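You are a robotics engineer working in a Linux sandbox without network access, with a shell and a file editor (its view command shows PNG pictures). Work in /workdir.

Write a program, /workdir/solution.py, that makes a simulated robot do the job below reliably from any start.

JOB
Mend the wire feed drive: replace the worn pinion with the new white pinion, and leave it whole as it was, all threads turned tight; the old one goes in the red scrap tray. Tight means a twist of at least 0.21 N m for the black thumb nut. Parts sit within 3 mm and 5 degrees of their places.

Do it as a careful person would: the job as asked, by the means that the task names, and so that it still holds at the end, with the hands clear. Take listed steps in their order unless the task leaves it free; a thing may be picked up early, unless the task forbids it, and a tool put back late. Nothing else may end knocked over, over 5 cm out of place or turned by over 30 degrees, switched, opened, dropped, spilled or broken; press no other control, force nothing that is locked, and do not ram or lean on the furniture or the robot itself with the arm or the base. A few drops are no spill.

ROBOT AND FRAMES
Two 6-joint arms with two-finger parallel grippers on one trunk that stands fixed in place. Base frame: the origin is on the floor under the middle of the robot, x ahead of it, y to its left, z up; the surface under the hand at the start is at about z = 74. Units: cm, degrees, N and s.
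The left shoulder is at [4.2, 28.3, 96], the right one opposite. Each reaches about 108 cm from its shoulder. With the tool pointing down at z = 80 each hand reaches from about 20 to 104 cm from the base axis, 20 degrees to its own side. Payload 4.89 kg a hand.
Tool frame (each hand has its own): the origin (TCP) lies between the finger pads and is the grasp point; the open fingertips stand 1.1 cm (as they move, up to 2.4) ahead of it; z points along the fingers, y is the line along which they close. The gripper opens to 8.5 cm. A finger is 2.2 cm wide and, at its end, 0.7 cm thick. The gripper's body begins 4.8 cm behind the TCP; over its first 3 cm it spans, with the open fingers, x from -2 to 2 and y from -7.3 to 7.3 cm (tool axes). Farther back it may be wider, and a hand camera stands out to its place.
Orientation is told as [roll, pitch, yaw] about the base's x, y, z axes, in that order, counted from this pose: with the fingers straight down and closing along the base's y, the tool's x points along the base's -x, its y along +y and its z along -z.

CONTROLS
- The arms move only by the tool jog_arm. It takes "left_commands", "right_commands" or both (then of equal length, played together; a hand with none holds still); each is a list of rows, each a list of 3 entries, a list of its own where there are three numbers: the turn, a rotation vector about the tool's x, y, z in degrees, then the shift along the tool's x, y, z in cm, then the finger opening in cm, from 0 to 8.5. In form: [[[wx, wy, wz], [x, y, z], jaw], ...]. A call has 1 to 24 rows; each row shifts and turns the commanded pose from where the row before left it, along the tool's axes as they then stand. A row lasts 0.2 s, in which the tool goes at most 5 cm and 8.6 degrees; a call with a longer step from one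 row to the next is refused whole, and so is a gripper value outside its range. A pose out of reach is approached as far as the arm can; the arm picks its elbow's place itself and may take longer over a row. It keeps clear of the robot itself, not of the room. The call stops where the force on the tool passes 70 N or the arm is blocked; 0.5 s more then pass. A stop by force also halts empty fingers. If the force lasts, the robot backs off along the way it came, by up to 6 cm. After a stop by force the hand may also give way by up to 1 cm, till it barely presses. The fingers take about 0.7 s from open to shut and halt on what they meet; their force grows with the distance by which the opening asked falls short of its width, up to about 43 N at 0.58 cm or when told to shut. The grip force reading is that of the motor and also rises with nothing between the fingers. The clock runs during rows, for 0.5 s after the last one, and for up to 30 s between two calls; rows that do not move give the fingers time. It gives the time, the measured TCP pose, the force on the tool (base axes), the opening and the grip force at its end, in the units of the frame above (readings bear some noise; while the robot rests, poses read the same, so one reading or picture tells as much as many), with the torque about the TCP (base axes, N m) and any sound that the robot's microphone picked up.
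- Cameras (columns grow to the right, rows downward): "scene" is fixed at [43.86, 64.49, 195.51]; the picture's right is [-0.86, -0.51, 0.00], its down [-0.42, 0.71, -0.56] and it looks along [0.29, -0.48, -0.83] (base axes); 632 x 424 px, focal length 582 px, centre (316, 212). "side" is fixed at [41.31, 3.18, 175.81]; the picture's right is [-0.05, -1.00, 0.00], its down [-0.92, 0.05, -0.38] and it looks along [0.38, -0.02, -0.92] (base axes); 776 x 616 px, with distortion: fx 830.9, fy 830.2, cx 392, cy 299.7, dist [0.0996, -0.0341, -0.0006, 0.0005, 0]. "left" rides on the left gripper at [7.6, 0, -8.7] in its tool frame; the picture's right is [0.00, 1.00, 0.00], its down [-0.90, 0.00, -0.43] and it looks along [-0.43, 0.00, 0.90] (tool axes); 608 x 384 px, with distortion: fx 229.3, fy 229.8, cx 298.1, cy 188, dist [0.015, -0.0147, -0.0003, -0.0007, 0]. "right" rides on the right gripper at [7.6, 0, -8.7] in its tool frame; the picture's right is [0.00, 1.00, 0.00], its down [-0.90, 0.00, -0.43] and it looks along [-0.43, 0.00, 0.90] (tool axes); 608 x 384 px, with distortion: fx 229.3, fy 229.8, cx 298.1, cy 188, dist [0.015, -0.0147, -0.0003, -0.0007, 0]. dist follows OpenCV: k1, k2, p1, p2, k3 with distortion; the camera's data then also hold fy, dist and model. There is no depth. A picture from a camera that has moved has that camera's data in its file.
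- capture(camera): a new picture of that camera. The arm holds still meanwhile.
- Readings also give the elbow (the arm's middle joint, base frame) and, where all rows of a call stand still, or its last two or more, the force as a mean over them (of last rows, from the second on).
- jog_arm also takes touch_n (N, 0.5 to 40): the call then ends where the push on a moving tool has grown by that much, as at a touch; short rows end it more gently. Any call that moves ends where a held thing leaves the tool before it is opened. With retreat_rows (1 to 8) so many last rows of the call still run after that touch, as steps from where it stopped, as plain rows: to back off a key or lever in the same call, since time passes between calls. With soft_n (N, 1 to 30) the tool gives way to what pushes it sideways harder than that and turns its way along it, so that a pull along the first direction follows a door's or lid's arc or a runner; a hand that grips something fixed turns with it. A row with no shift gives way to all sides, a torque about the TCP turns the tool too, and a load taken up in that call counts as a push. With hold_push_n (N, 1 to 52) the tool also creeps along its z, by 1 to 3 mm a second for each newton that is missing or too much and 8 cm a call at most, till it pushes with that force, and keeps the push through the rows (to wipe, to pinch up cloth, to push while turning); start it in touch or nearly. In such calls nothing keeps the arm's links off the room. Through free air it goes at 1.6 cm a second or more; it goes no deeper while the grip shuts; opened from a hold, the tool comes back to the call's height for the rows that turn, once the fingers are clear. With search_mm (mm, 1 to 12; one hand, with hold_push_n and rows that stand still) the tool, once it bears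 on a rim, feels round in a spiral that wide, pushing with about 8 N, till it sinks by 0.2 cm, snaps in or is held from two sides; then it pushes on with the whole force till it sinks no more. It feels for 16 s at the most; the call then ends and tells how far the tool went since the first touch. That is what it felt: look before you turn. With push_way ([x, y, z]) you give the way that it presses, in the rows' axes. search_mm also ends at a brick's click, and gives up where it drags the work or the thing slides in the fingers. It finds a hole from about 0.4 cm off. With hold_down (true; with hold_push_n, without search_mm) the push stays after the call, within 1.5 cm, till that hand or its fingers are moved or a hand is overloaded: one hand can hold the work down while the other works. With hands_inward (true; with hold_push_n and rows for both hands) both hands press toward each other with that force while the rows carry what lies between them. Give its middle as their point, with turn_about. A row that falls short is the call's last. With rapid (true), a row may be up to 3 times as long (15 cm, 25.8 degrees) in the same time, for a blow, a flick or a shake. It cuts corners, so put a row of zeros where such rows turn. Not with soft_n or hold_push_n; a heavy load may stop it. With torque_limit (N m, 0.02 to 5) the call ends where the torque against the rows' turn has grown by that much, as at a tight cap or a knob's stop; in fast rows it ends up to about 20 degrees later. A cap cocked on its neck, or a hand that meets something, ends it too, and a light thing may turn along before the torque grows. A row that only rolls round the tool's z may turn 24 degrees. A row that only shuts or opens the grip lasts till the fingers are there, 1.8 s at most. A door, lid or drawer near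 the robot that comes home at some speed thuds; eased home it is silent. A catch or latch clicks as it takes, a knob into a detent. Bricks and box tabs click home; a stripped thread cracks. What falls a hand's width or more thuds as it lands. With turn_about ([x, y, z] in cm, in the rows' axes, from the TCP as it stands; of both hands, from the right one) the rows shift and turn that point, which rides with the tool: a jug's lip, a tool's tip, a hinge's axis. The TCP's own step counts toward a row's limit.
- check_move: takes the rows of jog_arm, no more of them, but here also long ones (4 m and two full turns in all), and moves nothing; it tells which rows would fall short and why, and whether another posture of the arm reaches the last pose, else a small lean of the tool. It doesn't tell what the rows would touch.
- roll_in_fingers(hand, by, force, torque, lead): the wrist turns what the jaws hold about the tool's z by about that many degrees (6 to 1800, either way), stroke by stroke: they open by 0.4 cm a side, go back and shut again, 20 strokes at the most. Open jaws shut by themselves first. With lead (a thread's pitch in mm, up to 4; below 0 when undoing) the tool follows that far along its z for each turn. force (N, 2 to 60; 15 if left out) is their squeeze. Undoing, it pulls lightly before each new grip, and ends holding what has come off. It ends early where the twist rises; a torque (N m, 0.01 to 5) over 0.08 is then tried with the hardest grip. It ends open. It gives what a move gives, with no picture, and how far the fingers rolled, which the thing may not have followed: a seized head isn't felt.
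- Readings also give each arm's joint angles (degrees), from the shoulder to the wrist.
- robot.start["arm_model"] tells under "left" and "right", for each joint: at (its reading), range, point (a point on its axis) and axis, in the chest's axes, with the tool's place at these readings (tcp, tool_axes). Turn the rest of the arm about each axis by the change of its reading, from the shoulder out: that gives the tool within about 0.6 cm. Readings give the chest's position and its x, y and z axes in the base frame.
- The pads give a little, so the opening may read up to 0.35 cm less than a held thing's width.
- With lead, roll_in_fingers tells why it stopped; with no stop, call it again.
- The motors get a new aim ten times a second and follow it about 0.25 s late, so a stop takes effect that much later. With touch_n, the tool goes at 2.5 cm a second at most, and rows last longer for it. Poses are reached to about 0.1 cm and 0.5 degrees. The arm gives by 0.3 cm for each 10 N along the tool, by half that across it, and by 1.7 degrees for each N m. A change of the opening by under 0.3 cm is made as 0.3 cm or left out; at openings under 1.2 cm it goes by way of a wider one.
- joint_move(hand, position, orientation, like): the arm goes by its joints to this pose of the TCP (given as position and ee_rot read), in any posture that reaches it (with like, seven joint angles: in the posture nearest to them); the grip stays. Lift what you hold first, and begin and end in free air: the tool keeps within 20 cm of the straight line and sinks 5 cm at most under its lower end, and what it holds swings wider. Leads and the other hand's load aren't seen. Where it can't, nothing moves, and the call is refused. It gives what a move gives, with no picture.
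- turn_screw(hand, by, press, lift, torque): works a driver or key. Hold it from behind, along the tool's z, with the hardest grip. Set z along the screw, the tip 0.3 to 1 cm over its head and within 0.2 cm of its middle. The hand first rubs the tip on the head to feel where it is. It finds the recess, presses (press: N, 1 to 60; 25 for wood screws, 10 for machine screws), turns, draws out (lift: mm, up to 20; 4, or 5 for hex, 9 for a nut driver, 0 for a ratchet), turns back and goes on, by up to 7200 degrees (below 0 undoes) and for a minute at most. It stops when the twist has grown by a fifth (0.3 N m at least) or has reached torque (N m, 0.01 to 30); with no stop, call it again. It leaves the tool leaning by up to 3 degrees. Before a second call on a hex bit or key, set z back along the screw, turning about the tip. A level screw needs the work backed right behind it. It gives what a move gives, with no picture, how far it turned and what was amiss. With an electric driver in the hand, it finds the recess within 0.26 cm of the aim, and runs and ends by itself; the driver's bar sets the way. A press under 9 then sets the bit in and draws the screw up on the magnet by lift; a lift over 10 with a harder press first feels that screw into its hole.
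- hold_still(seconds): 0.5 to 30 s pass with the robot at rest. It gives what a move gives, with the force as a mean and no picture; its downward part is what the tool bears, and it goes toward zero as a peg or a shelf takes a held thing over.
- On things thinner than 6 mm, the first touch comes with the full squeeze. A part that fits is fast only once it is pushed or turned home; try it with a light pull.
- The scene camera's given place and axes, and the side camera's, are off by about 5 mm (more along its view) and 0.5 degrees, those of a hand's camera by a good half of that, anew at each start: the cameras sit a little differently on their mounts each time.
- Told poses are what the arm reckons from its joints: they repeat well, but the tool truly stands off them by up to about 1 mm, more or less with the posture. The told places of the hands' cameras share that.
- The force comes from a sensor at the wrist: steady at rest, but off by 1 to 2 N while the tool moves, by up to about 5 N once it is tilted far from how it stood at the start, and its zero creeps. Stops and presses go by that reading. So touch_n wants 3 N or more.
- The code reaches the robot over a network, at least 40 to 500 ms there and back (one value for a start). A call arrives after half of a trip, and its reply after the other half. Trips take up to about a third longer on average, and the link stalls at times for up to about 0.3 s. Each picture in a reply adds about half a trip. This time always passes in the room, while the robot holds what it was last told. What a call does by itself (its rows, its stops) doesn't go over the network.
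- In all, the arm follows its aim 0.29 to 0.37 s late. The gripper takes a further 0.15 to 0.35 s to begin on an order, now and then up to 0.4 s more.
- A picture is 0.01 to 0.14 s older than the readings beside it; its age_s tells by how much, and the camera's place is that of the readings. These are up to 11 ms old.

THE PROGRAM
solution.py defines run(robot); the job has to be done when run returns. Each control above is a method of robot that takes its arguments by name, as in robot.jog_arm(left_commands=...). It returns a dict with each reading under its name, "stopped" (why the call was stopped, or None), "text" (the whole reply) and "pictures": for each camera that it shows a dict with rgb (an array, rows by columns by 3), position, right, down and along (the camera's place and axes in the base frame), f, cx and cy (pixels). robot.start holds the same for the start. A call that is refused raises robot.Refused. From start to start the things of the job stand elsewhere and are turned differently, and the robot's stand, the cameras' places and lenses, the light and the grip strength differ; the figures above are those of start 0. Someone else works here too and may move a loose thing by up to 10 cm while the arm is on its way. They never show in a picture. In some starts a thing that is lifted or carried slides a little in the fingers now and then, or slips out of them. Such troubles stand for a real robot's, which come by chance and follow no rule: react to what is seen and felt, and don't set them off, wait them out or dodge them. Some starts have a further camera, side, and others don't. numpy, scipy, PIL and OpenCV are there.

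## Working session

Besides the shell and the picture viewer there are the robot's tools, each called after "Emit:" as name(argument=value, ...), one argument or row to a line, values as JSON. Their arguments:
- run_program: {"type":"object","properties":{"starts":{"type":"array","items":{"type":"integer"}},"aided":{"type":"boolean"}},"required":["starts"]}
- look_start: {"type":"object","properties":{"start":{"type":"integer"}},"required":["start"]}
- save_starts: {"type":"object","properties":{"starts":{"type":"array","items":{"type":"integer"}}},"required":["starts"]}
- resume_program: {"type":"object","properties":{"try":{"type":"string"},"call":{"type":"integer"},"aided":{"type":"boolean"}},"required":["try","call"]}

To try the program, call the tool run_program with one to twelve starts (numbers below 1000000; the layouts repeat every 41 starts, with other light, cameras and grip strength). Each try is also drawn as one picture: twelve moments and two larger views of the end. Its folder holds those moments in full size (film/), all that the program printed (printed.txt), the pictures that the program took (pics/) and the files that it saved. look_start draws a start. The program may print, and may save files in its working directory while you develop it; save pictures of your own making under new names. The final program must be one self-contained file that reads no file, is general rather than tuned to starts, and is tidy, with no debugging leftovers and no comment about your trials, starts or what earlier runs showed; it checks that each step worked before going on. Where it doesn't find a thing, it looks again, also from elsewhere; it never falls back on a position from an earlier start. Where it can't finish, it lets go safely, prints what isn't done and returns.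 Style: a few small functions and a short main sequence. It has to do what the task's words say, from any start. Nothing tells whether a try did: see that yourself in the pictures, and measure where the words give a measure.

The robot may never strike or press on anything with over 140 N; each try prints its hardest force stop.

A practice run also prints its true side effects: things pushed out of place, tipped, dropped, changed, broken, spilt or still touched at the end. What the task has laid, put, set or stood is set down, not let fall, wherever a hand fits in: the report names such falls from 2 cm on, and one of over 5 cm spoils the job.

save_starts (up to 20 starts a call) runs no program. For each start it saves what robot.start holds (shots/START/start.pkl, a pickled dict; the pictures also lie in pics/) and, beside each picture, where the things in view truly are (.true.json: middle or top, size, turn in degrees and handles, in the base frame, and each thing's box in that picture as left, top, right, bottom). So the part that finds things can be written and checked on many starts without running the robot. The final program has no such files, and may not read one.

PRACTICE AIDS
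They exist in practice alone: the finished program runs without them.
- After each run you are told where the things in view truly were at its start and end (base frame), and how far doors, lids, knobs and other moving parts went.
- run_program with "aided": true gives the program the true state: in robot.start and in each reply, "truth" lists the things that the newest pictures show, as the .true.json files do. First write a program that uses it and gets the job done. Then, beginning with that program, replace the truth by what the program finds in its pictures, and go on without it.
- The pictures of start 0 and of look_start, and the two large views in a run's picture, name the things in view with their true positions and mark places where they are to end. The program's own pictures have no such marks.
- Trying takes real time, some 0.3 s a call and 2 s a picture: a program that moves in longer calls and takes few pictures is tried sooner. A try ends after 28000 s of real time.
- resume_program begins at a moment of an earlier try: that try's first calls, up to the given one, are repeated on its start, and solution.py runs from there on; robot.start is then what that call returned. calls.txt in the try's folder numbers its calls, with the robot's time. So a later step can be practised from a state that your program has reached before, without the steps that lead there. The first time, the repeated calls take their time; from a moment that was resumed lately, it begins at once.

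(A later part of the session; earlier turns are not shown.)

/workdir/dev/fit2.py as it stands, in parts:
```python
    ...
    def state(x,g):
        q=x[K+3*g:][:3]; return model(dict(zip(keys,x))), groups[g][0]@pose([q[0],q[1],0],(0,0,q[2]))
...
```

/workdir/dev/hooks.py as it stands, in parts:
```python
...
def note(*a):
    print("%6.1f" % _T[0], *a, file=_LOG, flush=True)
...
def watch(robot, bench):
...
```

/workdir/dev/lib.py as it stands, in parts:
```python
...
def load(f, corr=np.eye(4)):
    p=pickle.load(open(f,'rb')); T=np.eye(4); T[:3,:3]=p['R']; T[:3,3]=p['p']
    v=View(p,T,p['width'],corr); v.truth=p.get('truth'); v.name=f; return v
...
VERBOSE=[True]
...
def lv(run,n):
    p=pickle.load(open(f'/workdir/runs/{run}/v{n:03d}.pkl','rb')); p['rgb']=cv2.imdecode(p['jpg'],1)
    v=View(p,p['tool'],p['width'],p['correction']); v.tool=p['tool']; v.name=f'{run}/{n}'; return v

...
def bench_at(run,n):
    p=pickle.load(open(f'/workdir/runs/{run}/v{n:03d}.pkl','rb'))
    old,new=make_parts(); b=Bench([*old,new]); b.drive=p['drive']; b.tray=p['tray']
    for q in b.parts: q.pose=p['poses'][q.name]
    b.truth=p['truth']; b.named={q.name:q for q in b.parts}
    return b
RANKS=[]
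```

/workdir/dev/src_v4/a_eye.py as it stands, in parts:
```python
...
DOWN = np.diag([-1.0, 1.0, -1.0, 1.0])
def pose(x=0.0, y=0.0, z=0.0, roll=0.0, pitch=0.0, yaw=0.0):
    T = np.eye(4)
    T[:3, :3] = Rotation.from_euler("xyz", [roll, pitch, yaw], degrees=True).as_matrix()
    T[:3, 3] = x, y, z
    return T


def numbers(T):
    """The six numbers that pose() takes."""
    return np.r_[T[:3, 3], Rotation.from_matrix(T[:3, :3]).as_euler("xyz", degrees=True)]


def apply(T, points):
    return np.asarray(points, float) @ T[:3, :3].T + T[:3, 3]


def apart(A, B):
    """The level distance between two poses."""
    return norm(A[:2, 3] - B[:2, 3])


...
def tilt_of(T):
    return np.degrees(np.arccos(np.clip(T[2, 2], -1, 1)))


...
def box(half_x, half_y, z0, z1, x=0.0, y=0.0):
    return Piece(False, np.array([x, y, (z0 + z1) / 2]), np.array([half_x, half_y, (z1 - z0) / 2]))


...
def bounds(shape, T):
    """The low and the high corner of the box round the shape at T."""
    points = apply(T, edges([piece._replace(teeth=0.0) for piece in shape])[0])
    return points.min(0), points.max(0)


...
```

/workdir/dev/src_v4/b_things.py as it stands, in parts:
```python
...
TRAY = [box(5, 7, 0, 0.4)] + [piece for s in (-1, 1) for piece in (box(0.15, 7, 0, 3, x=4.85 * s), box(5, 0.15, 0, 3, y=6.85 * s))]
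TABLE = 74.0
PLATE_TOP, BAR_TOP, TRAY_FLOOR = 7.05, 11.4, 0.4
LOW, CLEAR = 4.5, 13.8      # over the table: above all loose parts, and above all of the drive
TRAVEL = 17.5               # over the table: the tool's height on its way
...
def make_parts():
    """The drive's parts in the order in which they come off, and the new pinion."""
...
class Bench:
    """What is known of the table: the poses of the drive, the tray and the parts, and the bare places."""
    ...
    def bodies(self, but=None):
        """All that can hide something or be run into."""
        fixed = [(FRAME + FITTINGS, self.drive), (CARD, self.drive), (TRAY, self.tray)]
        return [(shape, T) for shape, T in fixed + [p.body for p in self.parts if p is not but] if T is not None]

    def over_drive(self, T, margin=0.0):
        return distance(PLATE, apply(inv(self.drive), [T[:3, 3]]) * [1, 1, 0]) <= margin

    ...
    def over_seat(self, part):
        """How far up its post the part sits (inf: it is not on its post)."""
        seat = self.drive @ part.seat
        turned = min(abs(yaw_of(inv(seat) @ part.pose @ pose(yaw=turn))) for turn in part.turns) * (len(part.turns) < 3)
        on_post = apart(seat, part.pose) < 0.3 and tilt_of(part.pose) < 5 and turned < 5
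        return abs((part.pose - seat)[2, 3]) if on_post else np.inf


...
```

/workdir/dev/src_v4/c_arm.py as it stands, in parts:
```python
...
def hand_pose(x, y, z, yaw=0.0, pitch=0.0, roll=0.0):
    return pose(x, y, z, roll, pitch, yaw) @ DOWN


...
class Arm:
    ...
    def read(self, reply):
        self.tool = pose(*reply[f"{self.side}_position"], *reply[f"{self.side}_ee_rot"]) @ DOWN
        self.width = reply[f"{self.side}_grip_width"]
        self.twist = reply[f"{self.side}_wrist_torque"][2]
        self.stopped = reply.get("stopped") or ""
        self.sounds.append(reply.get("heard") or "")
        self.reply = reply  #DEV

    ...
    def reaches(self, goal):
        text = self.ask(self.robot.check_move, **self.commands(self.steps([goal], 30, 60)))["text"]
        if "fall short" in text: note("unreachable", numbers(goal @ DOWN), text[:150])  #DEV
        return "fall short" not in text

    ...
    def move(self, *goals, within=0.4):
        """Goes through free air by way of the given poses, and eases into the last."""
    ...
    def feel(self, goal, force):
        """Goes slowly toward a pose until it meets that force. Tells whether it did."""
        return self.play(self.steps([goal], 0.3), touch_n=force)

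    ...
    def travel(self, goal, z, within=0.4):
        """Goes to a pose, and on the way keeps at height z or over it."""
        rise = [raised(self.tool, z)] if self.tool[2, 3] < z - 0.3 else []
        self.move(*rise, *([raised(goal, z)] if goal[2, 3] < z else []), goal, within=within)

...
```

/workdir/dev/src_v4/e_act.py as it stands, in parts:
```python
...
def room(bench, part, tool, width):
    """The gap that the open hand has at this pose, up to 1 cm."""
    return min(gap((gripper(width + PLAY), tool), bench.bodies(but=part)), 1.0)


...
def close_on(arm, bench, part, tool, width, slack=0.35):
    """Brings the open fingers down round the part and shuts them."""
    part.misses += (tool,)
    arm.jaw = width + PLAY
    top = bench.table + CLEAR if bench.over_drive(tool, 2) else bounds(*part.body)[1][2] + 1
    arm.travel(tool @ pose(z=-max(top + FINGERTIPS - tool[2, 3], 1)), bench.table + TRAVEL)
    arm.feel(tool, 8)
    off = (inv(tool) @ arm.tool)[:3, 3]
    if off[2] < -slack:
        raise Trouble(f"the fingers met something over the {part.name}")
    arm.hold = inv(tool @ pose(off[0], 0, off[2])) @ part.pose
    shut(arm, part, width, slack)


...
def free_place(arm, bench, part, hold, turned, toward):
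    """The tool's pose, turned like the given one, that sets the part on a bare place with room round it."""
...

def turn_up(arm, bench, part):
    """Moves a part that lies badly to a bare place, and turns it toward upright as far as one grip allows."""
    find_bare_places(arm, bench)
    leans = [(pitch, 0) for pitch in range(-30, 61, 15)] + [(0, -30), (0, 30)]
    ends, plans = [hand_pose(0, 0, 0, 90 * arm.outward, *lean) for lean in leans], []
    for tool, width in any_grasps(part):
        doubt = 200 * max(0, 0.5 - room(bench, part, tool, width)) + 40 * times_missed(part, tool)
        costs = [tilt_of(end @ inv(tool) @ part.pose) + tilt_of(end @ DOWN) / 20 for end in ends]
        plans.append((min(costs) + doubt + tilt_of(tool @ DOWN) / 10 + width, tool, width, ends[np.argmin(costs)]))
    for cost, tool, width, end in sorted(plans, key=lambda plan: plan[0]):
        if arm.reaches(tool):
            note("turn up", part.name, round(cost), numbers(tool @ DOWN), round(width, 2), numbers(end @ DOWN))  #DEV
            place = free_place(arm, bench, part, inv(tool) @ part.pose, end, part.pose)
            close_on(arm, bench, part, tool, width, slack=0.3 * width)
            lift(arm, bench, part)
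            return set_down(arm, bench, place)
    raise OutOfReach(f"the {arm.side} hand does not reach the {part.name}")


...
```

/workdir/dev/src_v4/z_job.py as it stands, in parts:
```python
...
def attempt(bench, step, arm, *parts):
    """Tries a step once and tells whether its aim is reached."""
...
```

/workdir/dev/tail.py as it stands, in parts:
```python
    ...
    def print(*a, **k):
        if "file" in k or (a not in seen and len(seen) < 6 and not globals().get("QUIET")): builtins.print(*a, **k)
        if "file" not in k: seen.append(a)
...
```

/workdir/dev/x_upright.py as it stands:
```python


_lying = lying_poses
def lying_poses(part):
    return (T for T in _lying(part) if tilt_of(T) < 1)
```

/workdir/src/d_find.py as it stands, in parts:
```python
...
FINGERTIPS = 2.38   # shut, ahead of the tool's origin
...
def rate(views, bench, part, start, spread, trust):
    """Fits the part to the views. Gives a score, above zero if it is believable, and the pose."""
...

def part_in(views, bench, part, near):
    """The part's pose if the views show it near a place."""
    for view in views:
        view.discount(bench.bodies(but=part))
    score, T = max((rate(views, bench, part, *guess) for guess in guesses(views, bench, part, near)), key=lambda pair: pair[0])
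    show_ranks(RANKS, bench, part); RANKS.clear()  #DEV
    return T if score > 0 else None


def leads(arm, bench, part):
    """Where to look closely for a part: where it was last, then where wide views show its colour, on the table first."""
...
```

```bash
cd /workdir; python dev/ev.py 019_start208 | tail -130
```

```text
55 calibrate [ 80.05 -26.97 74.01 0. 0. -0. ] [ 0.14 0.06 -0.27 0.26 0.02 -0.21] 684.1482528842398 836.6571529177659
55 == take_off ['right thumb nut']
159 unscrewed 2429.100349051141
161 INJECT right thumb nut [-6.35 -0.93 9.16]
161 v11 TROUBLE the right thumb nut slipped from the fingers [-6.37 -0.92 11.78 -0.4 0.1 92.03]
181 v15 found right thumb nut (-15.1,-1.3,1.6) tilt 180 s81 f0.63 n40 c0.90 | true (-15.1,-1.3,0.8) 180
181 == take_off ['left thumb nut']
278 unscrewed 2430.2013962641104
280 INJECT left thumb nut [-19.54 3.85 4.49]
280 v16 TROUBLE the left thumb nut slipped from the fingers [-19.54 3.86 7.11 -0.3 0. 14.93]
293 v18 found left thumb nut (-16.8,3.8,0.0) tilt 0 s108 f0.83 n55 c0.87 | true (-16.8,3.8,0.8) 0
293 == take_off ['bearing bar']
330 v21 found bearing bar (-26.0,4.0,-0.0) tilt 0 s298 f0.80 n163 c0.92 | true (-26.0,4.0,0.5) 0
330 == take_off ['right feed roller']
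372 v24 found right feed roller (-14.0,11.9,0.0) tilt 0 s156 f0.63 n92 c0.76 | true (-14.0,11.9,1.2) 0
372 == take_off ['left feed roller']
414 v27 found left feed roller (-21.9,-8.0,0.0) tilt 0 s152 f0.62 n90 c0.79 | true (-21.9,-8.0,1.2) 0
414 == take_off ['wire guide']
452 v30 found wire guide (-22.0,16.0,0.0) tilt 0 s151 f0.81 n75 c0.88 | true (-22.5,16.0,1.1) 0
452 == take_off ['cap']
489 v33 found cap (-13.9,-10.1,-0.0) tilt 0 s52 f0.72 n22 c0.96 | true (-13.9,-10.1,0.6) 0
489 == take_off ['worn pinion']
507 INJECT worn pinion [-3.7 -3.74 12.65]
507 v34 TROUBLE the worn pinion slipped from the fingers [-3.72 -3.72 16.13 -0.2 -0.2 90.03]
525 v39 found worn pinion (-6.8,-13.7,1.6) tilt 114 s7 f0.39 n1 c0.68 | true (-7.1,-12.9,1.2) 115
525 == put_on ['white pinion']
534 v42 found white pinion (-5.3,16.6,0.0) tilt 0 s59 f0.65 n28 c0.97 | true (-5.3,16.6,0.9) 0
555 insert white pinion (0, 0) height 0.02 
564 v44 found white pinion (-0.0,-0.0,7.2) tilt 0 s36 f0.61 n4 c0.94 | true (-0.0,0.0,8.0) 0
564 == put_on ['cap']
579 v46 found cap (-13.9,-10.2,0.0) tilt 0 s50 f0.68 n22 c0.96 | true (-13.9,-10.1,0.6) 0
597 insert cap (0, 0) height 0.06 snap
599 cap ['', 'snap', ''] 0.051934219486440725
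608 v48 found cap (-0.0,-0.0,9.0) tilt 0 s44 f0.77 n-1 c0.94 | true (-0.0,0.0,9.6) 0
608 == put_on ['wire guide']
615 v50 found wire guide (-22.0,16.0,0.0) tilt 0 s151 f0.81 n75 c0.88 | true (-22.5,16.0,1.1) 0
634 insert wire guide (0, 0) height 0.03 
641 v52 found wire guide (3.5,-0.0,8.0) tilt 0 s108 f0.75 n23 c0.82 | true (2.9,0.0,9.1) 0
641 == put_on ['left feed roller']
647 v54 found left feed roller (-21.9,-8.0,0.0) tilt 0 s146 f0.62 n84 c0.79 | true (-21.9,-8.0,1.2) 0
673 insert left feed roller (0, 0) height 0.01 
682 v56 found left feed roller (-0.0,3.2,8.0) tilt 0 s56 f0.58 n21 c0.93 | true (-0.0,3.2,9.1) 0
682 == put_on ['right feed roller']
703 v58 found right feed roller (-14.0,11.9,0.0) tilt 0 s163 f0.63 n97 c0.78 | true (-14.0,11.9,1.2) 0
716 INJECT right feed roller [-5.26 2.38 10.37]
716 v58 TROUBLE the right feed roller slipped from the fingers [-5.26 2.32 14.28 -0. 0.1 90.13]
743 v62 found right feed roller (-10.8,-2.6,2.4) tilt 125 s37 f0.55 n22 c0.55 | true (-11.8,-2.6,1.6) 127
754 turn up right feed roller 45 [ 65.05 2.4 77.02 0. -30. -2.81] 3.92 [ 0. 0. 0. -0. 60. 90.]
764 INJECT right feed roller [-13.14 -3.41 6.65]
764 v63 TROUBLE the right feed roller slipped from the fingers [-13.83 -3.65 7.65 0.3 -9. 18.83]
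810 unreachable [ 75. -29. 84.01 0. 0. -0.03] left hand would fall short: row 2 (row 2: joint 3 at its end (1 is at the shoulder); short by 8.2 cm and 0.0
816 unreachable [ 75. -25. 84.01 0. 0. -0.03] left hand would fall short: row 1 (row 1: joint 3 at its end (1 is at the shoulder); short by 9.4 cm and 1.0
1020 v107 TROUBLE the left hand did not find the right feed roller [ 6.95 2.02 17.49 0.3 -0.1 -0.07]
1033 == hand_over ['right feed roller']
1272 v150 TROUBLE the right hand did not find the right feed roller [ 3.94 2.02 17.5 0.2 -0.1 -0.07]
1283 == put_on ['right feed roller']
1308 unreachable [ 69. -26. 84.01 0. 0. -0.03] left hand would fall short: row 2 (row 2: joint 3 at its end (1 is at the shoulder); short by 0.9 cm and 0.0
1335 unreachable [ 69. -32. 84.01 0. 0. -0.03] left hand would fall short: row 2 (row 2: joint 3 at its end (1 is at the shoulder); short by 6.5 cm and 0.0
1362 v169 found right feed roller (-22.9,5.4,-0.0) tilt 8 s6 f0.36 n22 c0.43 | true (-14.0,-2.1,1.2) 180
1370 turn up right feed roller 11 [54.23 10.4 76.27 0. 0. 0.15] 3.94 [ 0. 0. 0. 0. -15. 90.]
1433 unreachable [ 75. -29. 84.01 0. 0. -0.03] left hand would fall short: row 2 (row 2: joint 3 at its end (1 is at the shoulder); short by 8.4 cm and 0.0
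1438 unreachable [ 75. -25. 84.01 0. 0. -0.03] left hand would fall short: row 1 (row 1: joint 3 at its end (1 is at the shoulder); short by 9.5 cm and 0.0
1618 v214 TROUBLE the left hand did not find the right feed roller [ 6.88 -8.85 17.45 -0.2 -0.2 -0.07]
1630 == hand_over ['right feed roller']
1685 v228 found right feed roller (-1.9,-32.5,2.3) tilt 122 s17 f0.50 n9 c0.48 | true (-14.0,-2.1,1.2) 180
1692 turn up right feed roller 98 [ 74.31 -27.58 77.27 0. 0. -89.84] 3.72 [ 0. 0. 0. -30. 0. -90.]
1702 v229 TROUBLE the fingers missed the right feed roller [ -2.57 -32.48 3.27 0.1 -0.1 -89.87]
1706 == put_on ['right feed roller']
1710 unreachable [ 69.12 -32.57 84.01 0. 0. -0.03] left hand would fall short: row 4 (row 4: joint 3 at its end (1 is at the shoulder); short by 7.1 cm and
1728 unreachable [ 69. -28. 84.01 0. 0. -0.03] left hand would fall short: row 2 (row 2: joint 3 at its end (1 is at the shoulder); short by 3.5 cm and 0.0
1732 unreachable [ 67.31 -32.85 84.01 0. 0. -0.03] left hand would fall short: row 1 (row 1: joint 3 at its end (1 is at the shoulder); short by 11.9 cm an
1742 v236 found right feed roller (-2.5,-30.9,2.4) tilt 128 s16 f0.48 n10 c0.43 | true (-14.0,-2.1,1.2) 180
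1752 unreachable [ 73.77 -25.96 77.37 0. 0. -88.53] left hand would fall short: row 2 (row 2: joint 3 at its end (1 is at the shoulder); short by 4.6 cm an
1752 unreachable [ 73.77 -25.96 77.37 0. 0. 91.47] left hand would fall short: row 2 (row 2: joint 3 at its end (1 is at the shoulder); short by 4.6 cm and
1752 unreachable [ 73.77 -26.24 77.29 0. -15. 91.47] left hand would fall short: row 2 (row 2: joint 3 at its end (1 is at the shoulder); short by 8.6 cm a
1752 turn up right feed roller 104 [ 73.76 -25.68 77.29 0. -15. -88.53] 3.83 [ 0. 0. 0. -30. 0. 90.]
1764 v237 TROUBLE the fingers missed the right feed roller [ -3.13 -30.66 3.26 0. -14.9 -88.47]
1772 unreachable [ 72. -26. 84.01 0. 0. -0.03] left hand would fall short: row 2 (row 2: joint 3 at its end (1 is at the shoulder); short by 4.2 cm and 0.0
1777 unreachable [ 75. -28. 84.01 0. 0. -0.03] left hand would fall short: row 1 (row 1: joint 3 at its end (1 is at the shoulder); short by 11.1 cm and 0.
1823 unreachable [ 84. -22. 84.01 0. 0. -0.03] left hand would fall short: row 1 (row 1: joint 3 at its end (1 is at the shoulder); short by 20.9 cm and 0.
1862 unreachable [ 84. -28. 84.01 0. 0. -0.03] left hand would fall short: row 1, 2 (row 1: joint 3 at its end (1 is at the shoulder); short by 13.7 cm and
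2028 v285 TROUBLE the left hand did not find the right feed roller [ 7.98 2.03 17.45 0.1 0.1 0.13]
2038 == hand_over ['right feed roller']
2053 v288 found right feed roller (-2.9,-32.6,2.4) tilt 128 s14 f0.45 n13 c0.42 | true (-14.0,-2.1,1.2) 180
2067 turn up right feed roller 124 [ 73.54 -27.61 77.37 0. 0. 1.7 ] 3.92 [ 0. 0. 0. 0. 60. -90.]
2074 v289 TROUBLE the fingers met something over the right feed roller [ -3.51 -32.52 5.06 0.1 0.1 1.53]
2078 == put_on ['right feed roller']
2081 unreachable [ 68.1 -32.59 84.01 0. 0. -0.03] left hand would fall short: row 4 (row 4: joint 3 at its end (1 is at the shoulder); short by 6.2 cm and 
2102 unreachable [ 69. -28. 84.01 0. 0. -0.03] left hand would fall short: row 2 (row 2: joint 3 at its end (1 is at the shoulder); short by 3.5 cm and 0.0
2107 unreachable [ 69. -26. 84.01 0. 0. -0.03] left hand would fall short: row 1 (row 1: joint 3 at its end (1 is at the shoulder); short by 4.5 cm and 1.0
2187 unreachable [ 78. -22. 84.01 0. 0. -0.03] left hand would fall short: row 1, 2 (row 1: joint 3 at its end (1 is at the shoulder); short by 2.0 cm and 
2367 v343 TROUBLE the left hand did not find the right feed roller [-1.98 5. 17.48 0. 0. -0.17]
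2376 == hand_over ['right feed roller']
2620 v388 TROUBLE the right hand did not find the right feed roller [ 3.99 2.07 17.52 0. 0. 0.03]
2633 == put_on ['right feed roller']
2642 unreachable [ 72. -28. 84.01 0. 0. -0.03] left hand would fall short: row 2 (row 2: joint 3 at its end (1 is at the shoulder); short by 6.0 cm and 0.0
2646 unreachable [ 72. -26. 84.01 0. 0. -0.03] left hand would fall short: row 1 (row 1: joint 3 at its end (1 is at the shoulder); short by 9.5 cm and 0.0
2725 unreachable [ 81. -22. 84.01 0. 0. -0.03] left hand would fall short: row 1, 2 (row 1: joint 3 at its end (1 is at the shoulder); short by 7.9 cm and 
2887 v434 TROUBLE the left hand did not find the right feed roller [ 0.95 4.97 17.49 0.1 0. -0.37]
2899 == hand_over ['right feed roller']
2914 v437 found right feed roller (-3.2,-32.5,2.4) tilt 128 s43 f0.54 n27 c0.45 | true (-14.0,-2.1,1.2) 180
2926 turn up right feed roller 112 [ 72.92 -27.6 77.29 0. -15. 1. ] 3.92 [ 0. 0. 0. 0. 60. -90.]
2934 v438 TROUBLE the fingers met something over the right feed roller [ -4.36 -32.63 4.8 0.2 -15.2 0.73]
2937 == put_on ['right feed roller']
2941 unreachable [ 73.76 -22.58 84.01 0. 0. -0.03] left hand would fall short: row 3 (row 3: joint 3 at its end (1 is at the shoulder); short by 2.1 cm and
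2958 unreachable [ 75. -28. 84.01 0. 0. -0.03] left hand would fall short: row 2 (row 2: joint 3 at its end (1 is at the shoulder); short by 8.8 cm and 0.0
2963 unreachable [ 75. -26. 84.01 0. 0. -0.03] left hand would fall short: row 1 (row 1: joint 3 at its end (1 is at the shoulder); short by 11.3 cm and 0.
3046 unreachable [ 84. -25. 84.01 0. 0. -0.03] left hand would fall short: row 1, 2 (row 1: joint 3 at its end (1 is at the shoulder); short by 12.6 cm and
3049 unreachable [ 84. -19. 84.01 0. 0. -0.03] left hand would fall short: row 1 (row 1: joint 3 at its end (1 is at the shoulder); short by 22.5 cm and 0.
3225 v488 TROUBLE the left hand did not find the right feed roller [ 7.98 2.02 17.45 0. -0.2 0.03]
3234 == hand_over ['right feed roller']
3250 v491 found right feed roller (-2.9,-32.6,2.4) tilt 128 s16 f0.42 n17 c0.46 | true (-14.0,-2.1,1.2) 180
3263 turn up right feed roller 127 [ 73.42 -27.65 77.37 0. 0. 93.3 ] 3.83 [ 0. 0. 0. 30. 0. -90.]
3273 v492 TROUBLE the fingers missed the right feed roller [ -3.48 -32.65 3.33 -0.2 -0.1 93.23]
3277 == put_on ['right feed roller']
3285 unreachable [ 69. -28. 84.01 0. 0. -0.03] left hand would fall short: row 2 (row 2: joint 3 at its end (1 is at the shoulder); short by 3.5 cm and 0.0
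3301 unreachable [ 68.54 -33.72 84.01 0. 0. -0.03] left hand would fall short: row 1 (row 1: joint 3 at its end (1 is at the shoulder); short by 6.8 cm and
3312 v499 found right feed roller (-4.4,-31.6,3.3) tilt 128 s4 f0.44 n4 c0.41 | true (-14.0,-2.1,1.2) 180
3323 turn up right feed roller 48 [ 71.48 -26.69 77.93 0. -30. 2.43] 3.92 [ 0. 0. 0. -0. 60. 90.]
3333 v500 TROUBLE the fingers missed the right feed roller [ -5.51 -31.66 3.85 0. -29.9 2.33]
3337 unreachable [ 72.57 -31.64 84.01 0. 0. -0.03] left hand would fall short: row 1 (row 1: joint 3 at its end (1 is at the shoulder); short by 5.7 cm and
3352 unreachable [ 72. -26. 84.01 0. 0. -0.03] left hand would fall short: row 2 (row 2: joint 3 at its end (1 is at the shoulder); short by 4.1 cm and 0.0
3357 unreachable [ 75. -28. 84.01 0. 0. -0.03] left hand would fall short: row 1 (row 1: joint 3 at its end (1 is at the shoulder); short by 11.1 cm and 0.
3408 unreachable [ 84. -22. 84.01 0. 0. -0.03] left hand would fall short: row 1 (row 1: joint 3 at its end (1 is at the shoulder); short by 20.9 cm and 0.
3624 v550 TROUBLE the left hand did not find the right feed roller [ 0.95 5.08 17.5 0. 0.2 -0.07]
3637 == hand_over ['right feed roller']
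3652 v553 found right feed roller (-3.1,-32.6,2.1) tilt 125 s26 f0.55 n13 c0.48 | true (-14.0,-2.1,1.2) 180
3665 turn up right feed roller 174 [ 73.34 -27.65 77.11 0. 0. 2.94] 3.92 [ 0. 0. 0. 0. 60. -90.]
3673 v554 TROUBLE the fingers met something over the right feed roller [ -3.68 -32.61 5.04 0. 0. 2.93]
3680 END 5
```

```bash
cd /workdir; cat dev/see.py; grep -n "view\|guess" runs/019_start208/log.txt | sed -n '/view 63/,/view 72/p' | cut -c1-190
```

```text
from lib import *
import lib
# see.py run n name : re-run the recogniser on views n-1,n and draw the best guesses
run,n,name=sys.argv[1],int(sys.argv[2]),sys.argv[3]
b=bench_at(run,n); p=b.named[name]; views=[lv(run,n-1),lv(run,n)]
ranks=[]; lib.show_ranks=lambda r,*a: ranks.extend(r)
near=(views[0].tool+views[1].tool)/2
T=lib.part_in(views,b,p,near); ranks.sort(key=lambda r:-r[0]); ims=[]
for r in ranks[:int(sys.argv[4]) if len(sys.argv)>4 else 2]:
    print('s%.0f/%.0f f%.2f u%.0f c%.2f-%.2f t%.0f'%(r[0],r[6],r[1],r[2],r[3],r[5],tilt_of(r[4])), numbers(inv(b.drive)@r[4]).round(2))
    for v in views:
        c=around(v,r[4],36); ims+=[overlay(v,[],c,4,gain=1.3),overlay(v,[(p.shape,r[4])],c,4,b.bodies(but=p),gain=1.3)]
tile(ims,4,'/workdir/v/a.png')
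460: 754.8 view 63
471: 772.4 view 64
473: 774.5 view 65
474: 774.5   guess right feed roller score -19 found 0.27 n 3 colour 0.83 tilt 0 [-13.44  -1.72  -0.     0.     0.     0.03] of 5
475: 774.5   guess right feed roller score -31 found 0.21 n -3 colour 0.58 tilt 90 [-13.55  -1.9    1.96 -17.47  90.     0.  ] of 5
476: 774.5   guess right feed roller score -53 found 0.18 n -14 colour 0.38 tilt 90 [ -11.25   -3.3     1.96 -165.83   90.      0.  ] of 5
477: 774.5   guess truth steel feed roller [-0.01  3.24  9.09] yaw -90.0 tilt 0
478: 774.5   guess truth steel feed roller [-14.01  -2.07   1.19] yaw -22.0 tilt 180
480: 781.9 view 66
482: 785.4 view 67
484: 787.6 view 68
485: 787.6   guess right feed roller score -29 found 0.31 n 1 colour 0.39 tilt 1 [-22.72   5.19  -0.    -1.05   0.69   0.03] of 9
486: 787.6   guess right feed roller score -36 found 0.24 n -4 colour 0.32 tilt 128 [ -22.41    5.34    2.42 -180.     52.    155.64] of 9
487: 787.6   guess right feed roller score -36 found 0.26 n -7 colour 0.32 tilt 180 [ -22.14    5.45    2.43 -180.      0.   -179.97] of 9
488: 787.6   guess truth steel feed roller [-0.01  3.24  9.09] yaw -90.0 tilt 0
489: 787.6   guess truth steel feed roller [-14.01  -2.07   1.19] yaw -22.0 tilt 180
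491: 796.2 view 69
493: 799.7 view 70
495: 801.1 view 71
496: 801.1   guess right feed roller score -172 found 0.28 n -69 colour 0.98 tilt 0 [-0.04 -3.25  8.01  0.    0.    0.  ] of 1
497: 801.1   guess truth steel feed roller [-0.01  3.24  9.09] yaw -90.0 tilt 0
498: 801.1   guess truth steel feed roller [-14.01  -2.07   1.19] yaw -22.0 tilt 180
500: 803.1 view 72
```

```bash
cd /workdir/dev; python see.py 019_start208 65 'right feed roller'
```

```text
s-19/145 f0.27 u3 c0.83-0.38 t0 [-13.44  -1.72  -0.     0.     0.     0.03]
s-31/124 f0.21 u-4 c0.58-0.21 t90 [-13.55  -1.9    1.96 -17.47  90.     0.  ]<sys>:0: UserWarning: Gimbal lock detected. Setting third angle to zero since it is not possible to uniquely determine all angles.
```

View /workdir/v/a.png

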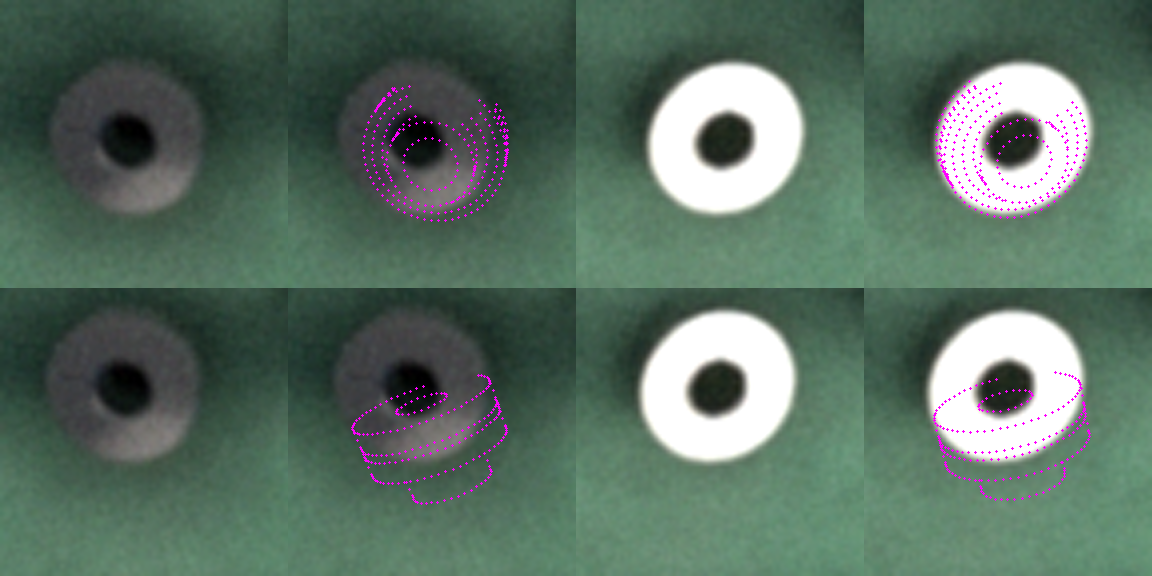

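```bash
cd /workdir/dev; python see.py 019_start208 437 'right feed roller' 1 2>/dev/null; cp ../v/a.png ../v/b.png; grep -n "view\|guess" ../runs/019_start206/log.txt | sed -n '/view 77/,/view 110/p' | grep -B1 -A3 "guess left feed roller score.*\[ *-1[2345]" | cut -c1-170 | head -40
```

```text
s43/125 f0.54 u28 c0.45-0.10 t128 [ -3.24 -32.54   2.42 180.    52.     1.02]
594:1064.6 view 81
595:1064.6   guess left feed roller score -27 found 0.30 n -13 colour 0.62 tilt 90 [-12.64   2.22   1.96 -93.61  90.     0.  ] of 3
596:1064.6   guess left feed roller score -32 found 0.29 n -7 colour 0.97 tilt 180 [ -4.46   3.69   9.48 180.     0.   179.78] of 3
597:1064.6   guess left feed roller score -111 found 0.25 n -38 colour 0.99 tilt 0 [-0.    3.18  7.91  0.    0.   -0.  ] of 3
598:1064.6   guess truth steel feed roller [-13.9    1.28   1.96] yaw -168.0 tilt 106
```

View /workdir/v/b.png

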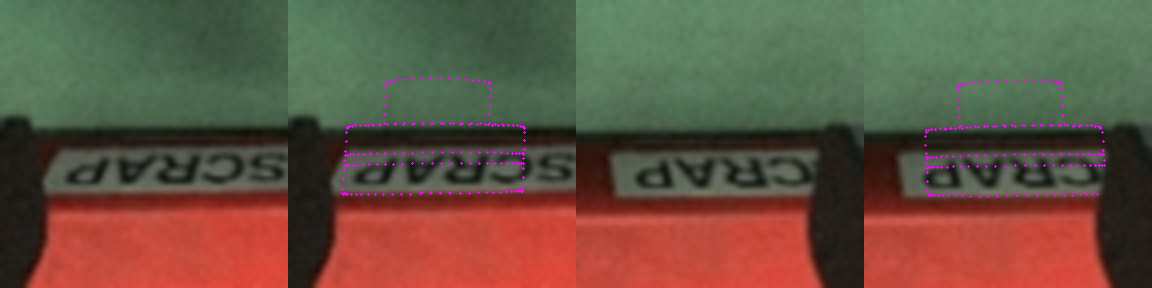

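```bash
cd /workdir; python dev/ev.py 019_start207 | sed -n '1,200p' | grep -v unreachable | awk 'NR>=38' | head -50; cat runs/019_start207/printed.txt | tail -20
```

```text
612 v46 found cap (-13.9,10.0,-0.0) tilt 0 s58 f0.78 n25 c0.96 | true (-14.0,10.0,0.6) 0
622 v46 TROUBLE the fingers missed the cap [-13.94 9.97 2.53 -0. 0.1 90.31]
639 v50 found cap (-15.7,4.0,0.0) tilt 0 s66 f0.84 n32 c0.91 | true (-15.8,4.0,0.6) 0
656 insert cap (0, 0) height 0.03 snap
658 cap ['', 'snap', ''] 0.019981320440294326
667 v52 found cap (-0.0,0.0,9.0) tilt 0 s44 f0.80 n-1 c0.95 | true (-0.1,0.0,9.6) 0
667 == put_on ['wire guide']
673 v54 found wire guide (-20.1,-4.1,0.0) tilt 0 s152 f0.82 n76 c0.89 | true (-20.7,-4.1,1.1) 0
693 insert wire guide (0, 0) height -0.01 
701 v56 found wire guide (3.4,-0.0,8.0) tilt 0 s113 f0.79 n20 c0.80 | true (2.7,0.0,9.1) 0
701 == put_on ['left feed roller']
706 v58 found left feed roller (-12.2,-0.4,0.0) tilt 0 s148 f0.77 n85 c0.83 | true (-12.3,-0.4,1.2) 0
726 insert left feed roller (0, 0) height 2.36 
729 insert left feed roller (0.16, 0) height 2.51 
733 insert left feed roller (-0.16, 0) height 2.29 
738 insert left feed roller (0, 0.16) height 0.02 
747 v60 found left feed roller (-0.0,3.1,8.0) tilt 0 s114 f0.69 n34 c0.94 | true (-0.1,3.1,9.1) 0
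747 == put_on ['right feed roller']
769 v62 found right feed roller (-21.9,12.0,0.0) tilt 0 s208 f0.73 n116 c0.78 | true (-22.0,12.0,1.2) 0
792 insert right feed roller (0, 0) height 2.29 
795 insert right feed roller (0.16, 0) height 2.21 
799 insert right feed roller (-0.16, 0) height 2.52 
804 insert right feed roller (0, 0.16) height 0.03 
812 v64 found right feed roller (-0.1,-3.2,8.0) tilt 0 s121 f0.71 n35 c0.93 | true (-0.1,-3.2,9.1) 0
812 == put_on ['bearing bar']
833 v66 found bearing bar (-7.8,-3.2,0.0) tilt 0 s231 f0.85 n127 c0.93 | true (-7.9,-3.2,0.5) 0
844 turn up bearing bar 490 [74.29 11.79 76.57 0. 0. 88.87] 3.0 [ 0. 0. 0. 0. 0. 90.]
849 v67 TROUBLE the left hand did not get to [74. 12. 78.] [-7.67 -3.13 8.65 -0.1 0.1 89.21]
858 v69 found bearing bar (-7.8,-3.2,0.0) tilt 0 s247 f0.91 n134 c0.94 | true (-7.9,-3.2,0.5) 0
869 turn up bearing bar 490 [ 74.29 11.78 76.57 0. 0. -91.2 ] 3.0 [ 0. 0. 0. 0. 0. 90.]
876 v70 TROUBLE the left hand did not get to [74. 12. 78.] [ -6.67 -3.22 7.94 6.4 0.1 -91.29]
887 v72 found bearing bar (-7.8,-3.2,-0.0) tilt 0 s246 f0.84 n139 c0.88 | true (-7.9,-3.2,0.5) 0
898 turn up bearing bar 531 [74.3 11.79 76.56 0. 0. 88.71] 3.0 [ 0. 0. 0. 0. 0. 90.]
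903 v73 TROUBLE the left hand did not get to [74. 12. 78.] [-7.78 -3.23 8.7 0.2 -0.3 88.71]
926 v78 found bearing bar (-7.8,-3.2,0.0) tilt 0 s230 f0.85 n126 c0.93 | true (-7.9,-3.2,0.5) 0
936 turn up bearing bar 529 [ 74.31 11.82 76.57 0. 0. -91.22] 3.0 [ 0. 0. 0. 0. 0. 90.]
941 v79 TROUBLE the left hand did not get to [74. 12. 78.] [ -6.7 -3.16 8.25 3.9 -0. -91.09]
950 v81 found bearing bar (-7.8,-3.2,0.0) tilt 0 s249 f0.92 n134 c0.93 | true (-7.9,-3.2,0.5) 0
960 turn up bearing bar 570 [74.29 11.77 76.57 0. 0. 88.79] 3.0 [ 0. 0. 0. 0. 0. 90.]
966 v82 TROUBLE the left hand did not get to [74. 12. 78.] [-6.74 -3.31 8.22 -4.6 0.1 88.71]
977 v84 found bearing bar (-7.8,-3.2,-0.0) tilt 0 s246 f0.85 n138 c0.87 | true (-7.9,-3.2,0.5) 0
988 turn up bearing bar 571 [ 74.33 11.78 76.56 0. 0. -91.13] 3.0 [ 0. 0. 0. 0. 0. 90.]
993 v85 TROUBLE the left hand did not get to [74. 12. 78.] [ -7.75 -3.12 8.69 -0.2 0.4 -90.99]
1002 v87 found bearing bar (-7.8,-3.2,0.0) tilt 0 s229 f0.84 n126 c0.93 | true (-7.9,-3.2,0.5) 0
1013 turn up bearing bar 609 [74.29 11.79 76.57 0. 0. 88.83] 3.0 [ 0. 0. 0. 0. 0. 90.]
1020 v88 TROUBLE the left hand did not get to [74. 12. 78.] [-7.05 -3.28 7.69 -7. -0.1 88.81]
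1043 v93 found bearing bar (-7.8,-3.2,0.0) tilt 0 s250 f0.92 n134 c0.93 | true (-7.9,-3.2,0.5) 0
1053 turn up bearing bar 610 [ 74.31 11.79 76.57 0. 0. -91.18] 3.0 [ 0. 0. 0. 0. 0. 90.]
1061 v94 TROUBLE the left hand did not get to [74. 12. 78.] [ -6.73 -3.24 7.86 7.1 0.1 -90.99]
1072 v96 found bearing bar (-7.8,-3.2,-0.0) tilt 0 s244 f0.84 n138 c0.87 | true (-7.9,-3.2,0.5) 0
the bearing bar slipped from the fingers
the left feed roller slipped from the fingers
the white pinion slipped from the fingers
the fingers missed the cap
the left hand did not get to [74. 12. 78.]
the left hand did not get to [74. 12. 78.]
```

```bash
cd /workdir/dev; python see.py 019_start206 81 'left feed roller' 1 2>/dev/null
```

```text
s-27/115 f0.30 u-14 c0.62-0.27 t90 [-12.64   2.22   1.96 -93.61  90.     0.  ]
```

View /workdir/v/a.png

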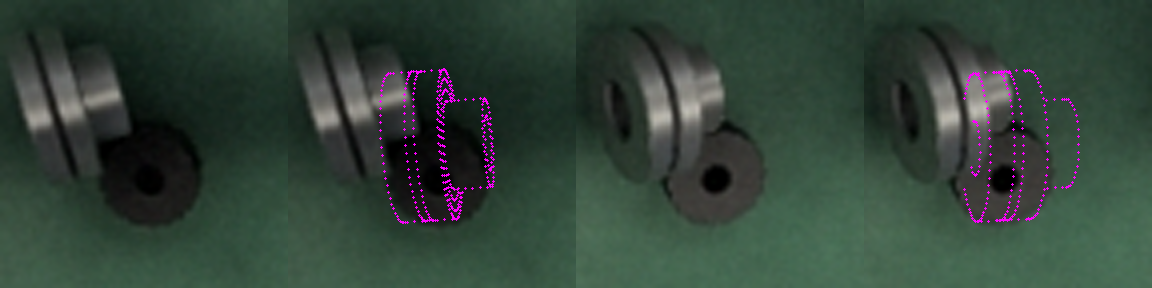

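```bash
cd /workdir/dev; cat > t19.py <<'E'
from lib import *
import lib,re,warnings
warnings.simplefilter('ignore')
from multiprocessing import Pool
def pairs(run):
    n=0; out=[]
    for l in open(f'/workdir/runs/{run}/log.txt'):
        m=re.search(r' view (\d+)',l)
        if m: n=int(m[1]); continue
        m=re.search(r'guess (.*?) score',l)
        if m and (not out or out[-1][1]!=n): out.append((run,n,m[1]))
    return out[:45]
def one(a):
    run,n,name=a; lib.VERBOSE[0]=False
    b=bench_at(run,n); views=[lv(run,n-1),lv(run,n)]; near=(views[0].tool+views[1].tool)/2; out=[]
    for q in b.parts:
        if q.name!=name and q.pose is not None and apart(q.pose,near)<12 and not b.over_drive(q.pose):
            c=apply(q.pose,q.shape[0].centre)
            tr=[t for t in b.truth or [] if t['name'].endswith(q.name.split()[-1]) and 'tilt' in t]
            d=min([norm(np.array(t['centre'][:2])-c[:2]) for t in tr] or [99])
            s,T=rate(views,b,q,q.pose,(0.3,0.3,0.03),1)
            out.append((run,n,q.name,round(apart(q.pose,near),1),round(d,1),round(s),round(tilt_of(q.pose)),round(views[0].tool[2,3]-74)))
    return out
runs=sorted(r for r in os.listdir('/workdir/runs') if r[:3] in('017','018','019'))
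with Pool(2) as P: R=sum(P.map(one,sum(map(pairs,runs),[])),[])
pickle.dump(R,open('t19.pkl','wb'))
print(len(R))
for r in R:
    if (r[4]<0.8)!=(r[5]>0): print(r)
print(sum(r[4]>=0.8 for r in R),'moved')
E
time python t19.py
```

```text
602
('017_start114', 34, 'cap', np.float64(8.9), 99, 34, 0, 10)
('017_start118', 34, 'cap', np.float64(9.0), 99, 38, 0, 10)
('017_start95', 34, 'cap', np.float64(8.9), 99, 33, 0, 10)
('018_start42', 34, 'cap', np.float64(8.8), 99, 37, 0, 10)
('019_start202', 71, 'worn pinion', np.float64(8.1), np.float64(0.6), 0, 90, 10)
('019_start202', 73, 'worn pinion', np.float64(11.0), np.float64(0.6), 0, 90, 10)
('019_start208', 71, 'worn pinion', np.float64(8.9), np.float64(0.5), -2, 114, 18)
35 moved
real	0m51.630s
user	1m37.010s
sys	0m1.871s
```

```bash
cd /workdir; cat dev/x_flip.py dev/x_upright.py | head -70; grep -n "" runs/019_start207/calls.txt | awk '{print}' | sed -n '1,3p'; awk '$0 ~ / 81[0-9]\./' runs/019_start207/calls.txt | head -12 | cut -c1-150
```

```text
import random
_lying = lying_poses
def truth_of(part):
    return [t for t in _CAP.get("truth") or [] if t["name"].endswith(part.name.split()[-1]) and "tilt" in t
            and (not part.name.endswith("pinion") or t["name"] == part.name)]
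def lying_poses(part):
    ts = truth_of(part)
    if len(ts) > 1 and part.pose is not None:
        ts = [min(ts, key=lambda t: norm(np.array(t["centre"][:2]) - part.pose[:2, 3]))]
    want = ts[0]["tilt"] if ts else 0
    poses = list(_lying(part)); off = min(abs(tilt_of(T) - want) for T in poses)
    return (T for T in poses if abs(tilt_of(T) - want) < off + 1)

def turn_down(arm, bench, part):
    find_bare_places(arm, bench)
    plans = []
    for tool, width in any_grasps(part):
        cramped = 200 * max(0, 0.5 - room(bench, part, tool, width))
        for pitch in range(-30, 61, 15):
            after = hand_pose(0, 0, 0, 90 * arm.outward, pitch)
            plans.append((-tilt_of(after @ inv(tool) @ part.pose) + cramped + random.random(), tool, width, after))
    cost, tool, width, after = min(plans, key=lambda plan: plan[0])
    note("turn down", part.name, round(cost), numbers(tool @ DOWN), round(width, 2), numbers(after @ DOWN))
    place = free_place(bench, part, after, inv(tool) @ part.pose, part.pose)
    close_on(arm, bench, part, tool, width)
    lift(arm, bench, part)
    set_down(arm, bench, place)
    return True

def down_step(arm, bench, part):
    find(arm, bench, part); return turn_down(arm, bench, part)

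def up_step(arm, bench, part):
    find(arm, bench, part)
    if proper_grasp(bench, part) is not None and not bench.over_drive(part.pose, 7): return True
    if fetch(arm, bench, part): park(arm, bench, bench.drive @ pose(-20, 4))

def drop_step(arm, bench, part):
    find(arm, bench, part)
    if not fetch(arm, bench, part): return False
    x, y = random.uniform(-7, 0), random.uniform(-6, 6)
    T = held_at(arm, bench.drive @ pose(x, y, CLEAR))
    carry(arm, bench, T)
    arm.move(T @ pose(roll=random.uniform(-12, 12), pitch=random.uniform(-12, 12)) @ inv(arm.hold))
    note("DROP", part.name, x, y)
    arm.forget_part(); arm.grip(arm.width + PLAY); let_go(arm, bench)
    return True

def run(robot):
    global TRIES
    left, right = Arm(robot, "left"), Arm(robot, "right")
    old, new = make_parts()
    bench = Bench([*old, new]); watch(robot, bench)
    random.seed(int(robot.start["left_position"][0] * 100) + int(robot.start["pictures"]["left"]["rgb"].sum() % 1000))
    stand_by(right, bench)
    persist(find_drive, left, bench)
    note("check", robot.check_move(left_commands=[[[0, 0, 0], [0, 0, -2], 3]]))
    note("check", robot.check_move(left_commands=[[[0, 0, 0], [0, 0, -2], 3], [[0, 0, 0], [60, 60, -2], 3]]))
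    for part in old:
        persist(take_off, left, bench, part)
    TRIES = 5
    for part in [old[5], old[6], old[0], old[3], new]:
        for step in (down_step, down_step, up_step):
            try: persist(step, left, bench, part)
            except Trouble as t: note("GAVE UP", t)
    for part in [old[5], old[6], old[1], old[4], new, old[2]]:
        for step in (drop_step, up_step):
            try: persist(step, left, bench, part)
1:1 3.4 s jog_arm
2:2 6.5 s jog_arm
3:3 6.7 s capture
362 810.7 s jog_arm
363 810.9 s capture
364 812.9 s jog_arm
365 813.1 s capture
```

```bash
cd /workdir; python - <<'E'
def sub(p,a,b):
    s=open(p).read(); assert s.count(a)==1,(p,a,s.count(a)); open(p,'w').write(s.replace(a,b))
sub('src/b_things.py','''TABLE = 74.0
''','''TRAY_LABEL = [box(0.3, 3.5, 0.8, 2.2, x=-5)]
TABLE = 74.0
''')
sub('src/b_things.py','(TRAY, self.tray)]','(TRAY + TRAY_LABEL, self.tray)]')
sub('src/d_find.py','''def part_in(views, bench, part, near):
    """The part's pose if the views show it near a place."""
    for view in views:
''','''def part_in(views, bench, part, near):
    """The part's pose if the views show it near a place. Neighbours that are gone from there are forgotten."""
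    for other in bench.parts:
        if other is not part and other.pose is not None and apart(other.pose, near) < 10 and not bench.over_drive(other.pose):
            if rate(views, bench, other, other.pose, (0.3, 0.3, 0.03), 1.0)[0] < 0:
                note("forgotten", other.name)  #DEV
                other.pose = None
    RANKS.clear()  #DEV
    for view in views:
''')
sub('src/e_act.py','''    top = bench.table + CLEAR if bench.over_drive(tool, 2) else bounds(*part.body)[1][2] + 1
''','''    is_cramped = bench.over_drive(tool, 2) or room(bench, part, tool, width) < 0.5
    top = bench.table + CLEAR if is_cramped else bounds(*part.body)[1][2] + 1
''')
sub('src/e_act.py','''def turn_up(arm, bench, part):
''','''def slide_out(arm, bench, part):
    """Slides a part that the fingers cannot get round toward bare mat, with the fingertips on its top."""
    low, high = bounds(*part.body)
    tools = [hand_pose(*(low + high)[:2] / 2, high[2], yaw, pitch) @ pose(z=-FINGERTIPS)
             for pitch, yaw in product((0, -20, 20), (0, 90, -90))]
    tool = max(tools, key=lambda tool: room(bench, part, tool, 0))
    way = (free_place(arm, bench, part, inv(tool) @ part.pose, tool, part.pose) - tool)[:2, 3]
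    note("slide out", part.name, numbers(tool @ DOWN), way)  #DEV
    arm.jaw, part.misses = 0.0, (*part.misses, tool)
    arm.travel(tool @ pose(z=high[2] - bench.table - CLEAR), bench.table + TRAVEL)
    if arm.feel(tool @ pose(z=0.5), 5):
        arm.feel(pose(*way * min(6 / norm(way), 1)) @ arm.tool, 15)
    arm.move(arm.tool @ pose(z=-3))


def turn_up(arm, bench, part):
''')
sub('src/e_act.py','''        if arm.reaches(tool):
            note("turn up"''','''        if arm.reaches(tool):
            if room(bench, part, tool, width) < 0 and not bench.over_drive(part.pose):
                return slide_out(arm, bench, part)
            note("turn up"''')
E
cat > dev/x_resume.py <<'E'


def restore(robot, state):
    left, right = Arm(robot, "left"), Arm(robot, "right")
    left.other, right.other = right, left
    old, new = make_parts()
    bench = Bench([*old, new]); watch(robot, bench)
    bench.drive, bench.tray, left.correction = np.array(state["drive"]), np.array(state["tray"]), np.array(state["correction"])
    for part in bench.parts:
        T = state["poses"][part.name]
        part.pose = None if T is None else np.array(T)
        part.settled = T is not None and bench.over_seat(part) < 0.3
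    return left, right, bench, {p.name: p for p in bench.parts}

def run(robot):
    left, right, bench, named = restore(robot, STATE)
    for name in NAMES:
        note("RESULT", name, any(attempt(bench, put_on, left, named[name]) for _ in range(6)))
E
cat > dev/mkres.py <<'E'
import sys,pickle
run,n,names=sys.argv[1],int(sys.argv[2]),sys.argv[3:]
p=pickle.load(open(f'/workdir/runs/{run}/v{n:03d}.pkl','rb'))
L=lambda T: None if T is None else T.tolist()
st=dict(drive=L(p['drive']),tray=L(p['tray']),correction=L(p['correction']),poses={k:L(v) for k,v in p['poses'].items()})
open('/workdir/dev/x_state.py','w').write(f'\nSTATE = {st!r}\nNAMES = {names!r}\n'+open('/workdir/dev/x_resume.py').read())
E
python dev/mkres.py 019_start207 64 'bearing bar' && ./build.sh dev dev/x_state.py
cd dev; for a in "019_start208 65" "019_start208 437" "019_start208 228" "019_start208 288"; do python see.py $a 'right feed roller' 1 2>/dev/null; done; python see.py 019_start206 269 'left feed roller' 1 2>/dev/null; python see.py 019_start206 81 'left feed roller' 2 2>/dev/null
```

```text
1217 solution.py
s-19/145 f0.27 u3 c0.83-0.38 t0 [-13.44  -1.72  -0.     0.     0.     0.03]
s43/125 f0.54 u28 c0.45-0.10 t128 [ -3.24 -32.54   2.42 180.    52.     1.02]
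s-20/38 f0.24 u-5 c0.99-1.00 t0 [-0.01 -3.19  7.9   0.    0.    0.  ]
s25/135 f0.52 u17 c0.41-0.09 t60 [ -4.01 -34.5    1.66  -1.06  59.96   0.03]
forgotten right thumb nut
s14/125 f0.45 u7 c0.69-0.17 t90 [ -13.75    0.64    1.96 -105.81   90.      0.  ]
s-3/132 f0.39 u-1 c0.66-0.21 t128 [-12.79   3.41   2.42 180.    52.   107.11]
```

Emit:
resume_program(
  try="019_start207",
  call=365,
  aided=true,
)

```text
start 207: the program ran to its end; ended at 1034 s after 88 calls; force stops 0; side effects: none; picture: runs/020_start207/film.png
truly, at the start (base frame, cm): white pinion middle [85.5, 28.5, 74.9], turned 126.0 degrees; brass wire guide middle [84.9, 15.0, 83.1], turned -90.0 degrees; red bearing bar middle [82.0, 15.0, 84.9], turned -90.0 degrees; steel feed roller middle [82.0, 18.2, 83.1], turned -90.0 degrees; steel feed roller middle [82.0, 11.8, 83.1], turned -90.0 degrees; blue pinion cap middle [82.0, 15.0, 83.6], turned -90.0 degrees; black thumb nut middle [82.0, 18.2, 86.2], turned -90.0 degrees; black thumb nut middle [82.0, 11.8, 86.2], turned -90.0 degrees; worn pinion middle [82.0, 15.0, 82.0], turned -90.0 degrees; scrap top [85.0, -17.0, 74.4], turned -90.0 degrees; red scrap tray middle [85.0, -17.0, 75.5], turned -90.0 degrees
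truly, at the end (base frame, cm): white pinion middle [82.0, 15.0, 82.0], turned -65.0 degrees; brass wire guide middle [84.8, 15.0, 83.1], turned -90.0 degrees; red bearing bar middle [72.0, 8.9, 74.5], turned -93.0 degrees; steel feed roller middle [82.0, 18.1, 83.1], turned 0.0 degrees; steel feed roller middle [82.0, 11.8, 83.1], turned -90.0 degrees; blue pinion cap middle [82.0, 15.0, 83.6], turned 30.0 degrees; black thumb nut middle [54.1, 19.0, 74.8], turned 36.0 degrees; black thumb nut middle [62.2, 18.9, 74.8], turned 136.0 degrees; worn pinion middle [60.1, -3.0, 74.9], turned -90.0 degrees; scrap top [85.0, -17.0, 74.4], turned -90.0 degrees; red scrap tray middle [85.0, -17.0, 75.5], turned -90.0 degrees
```

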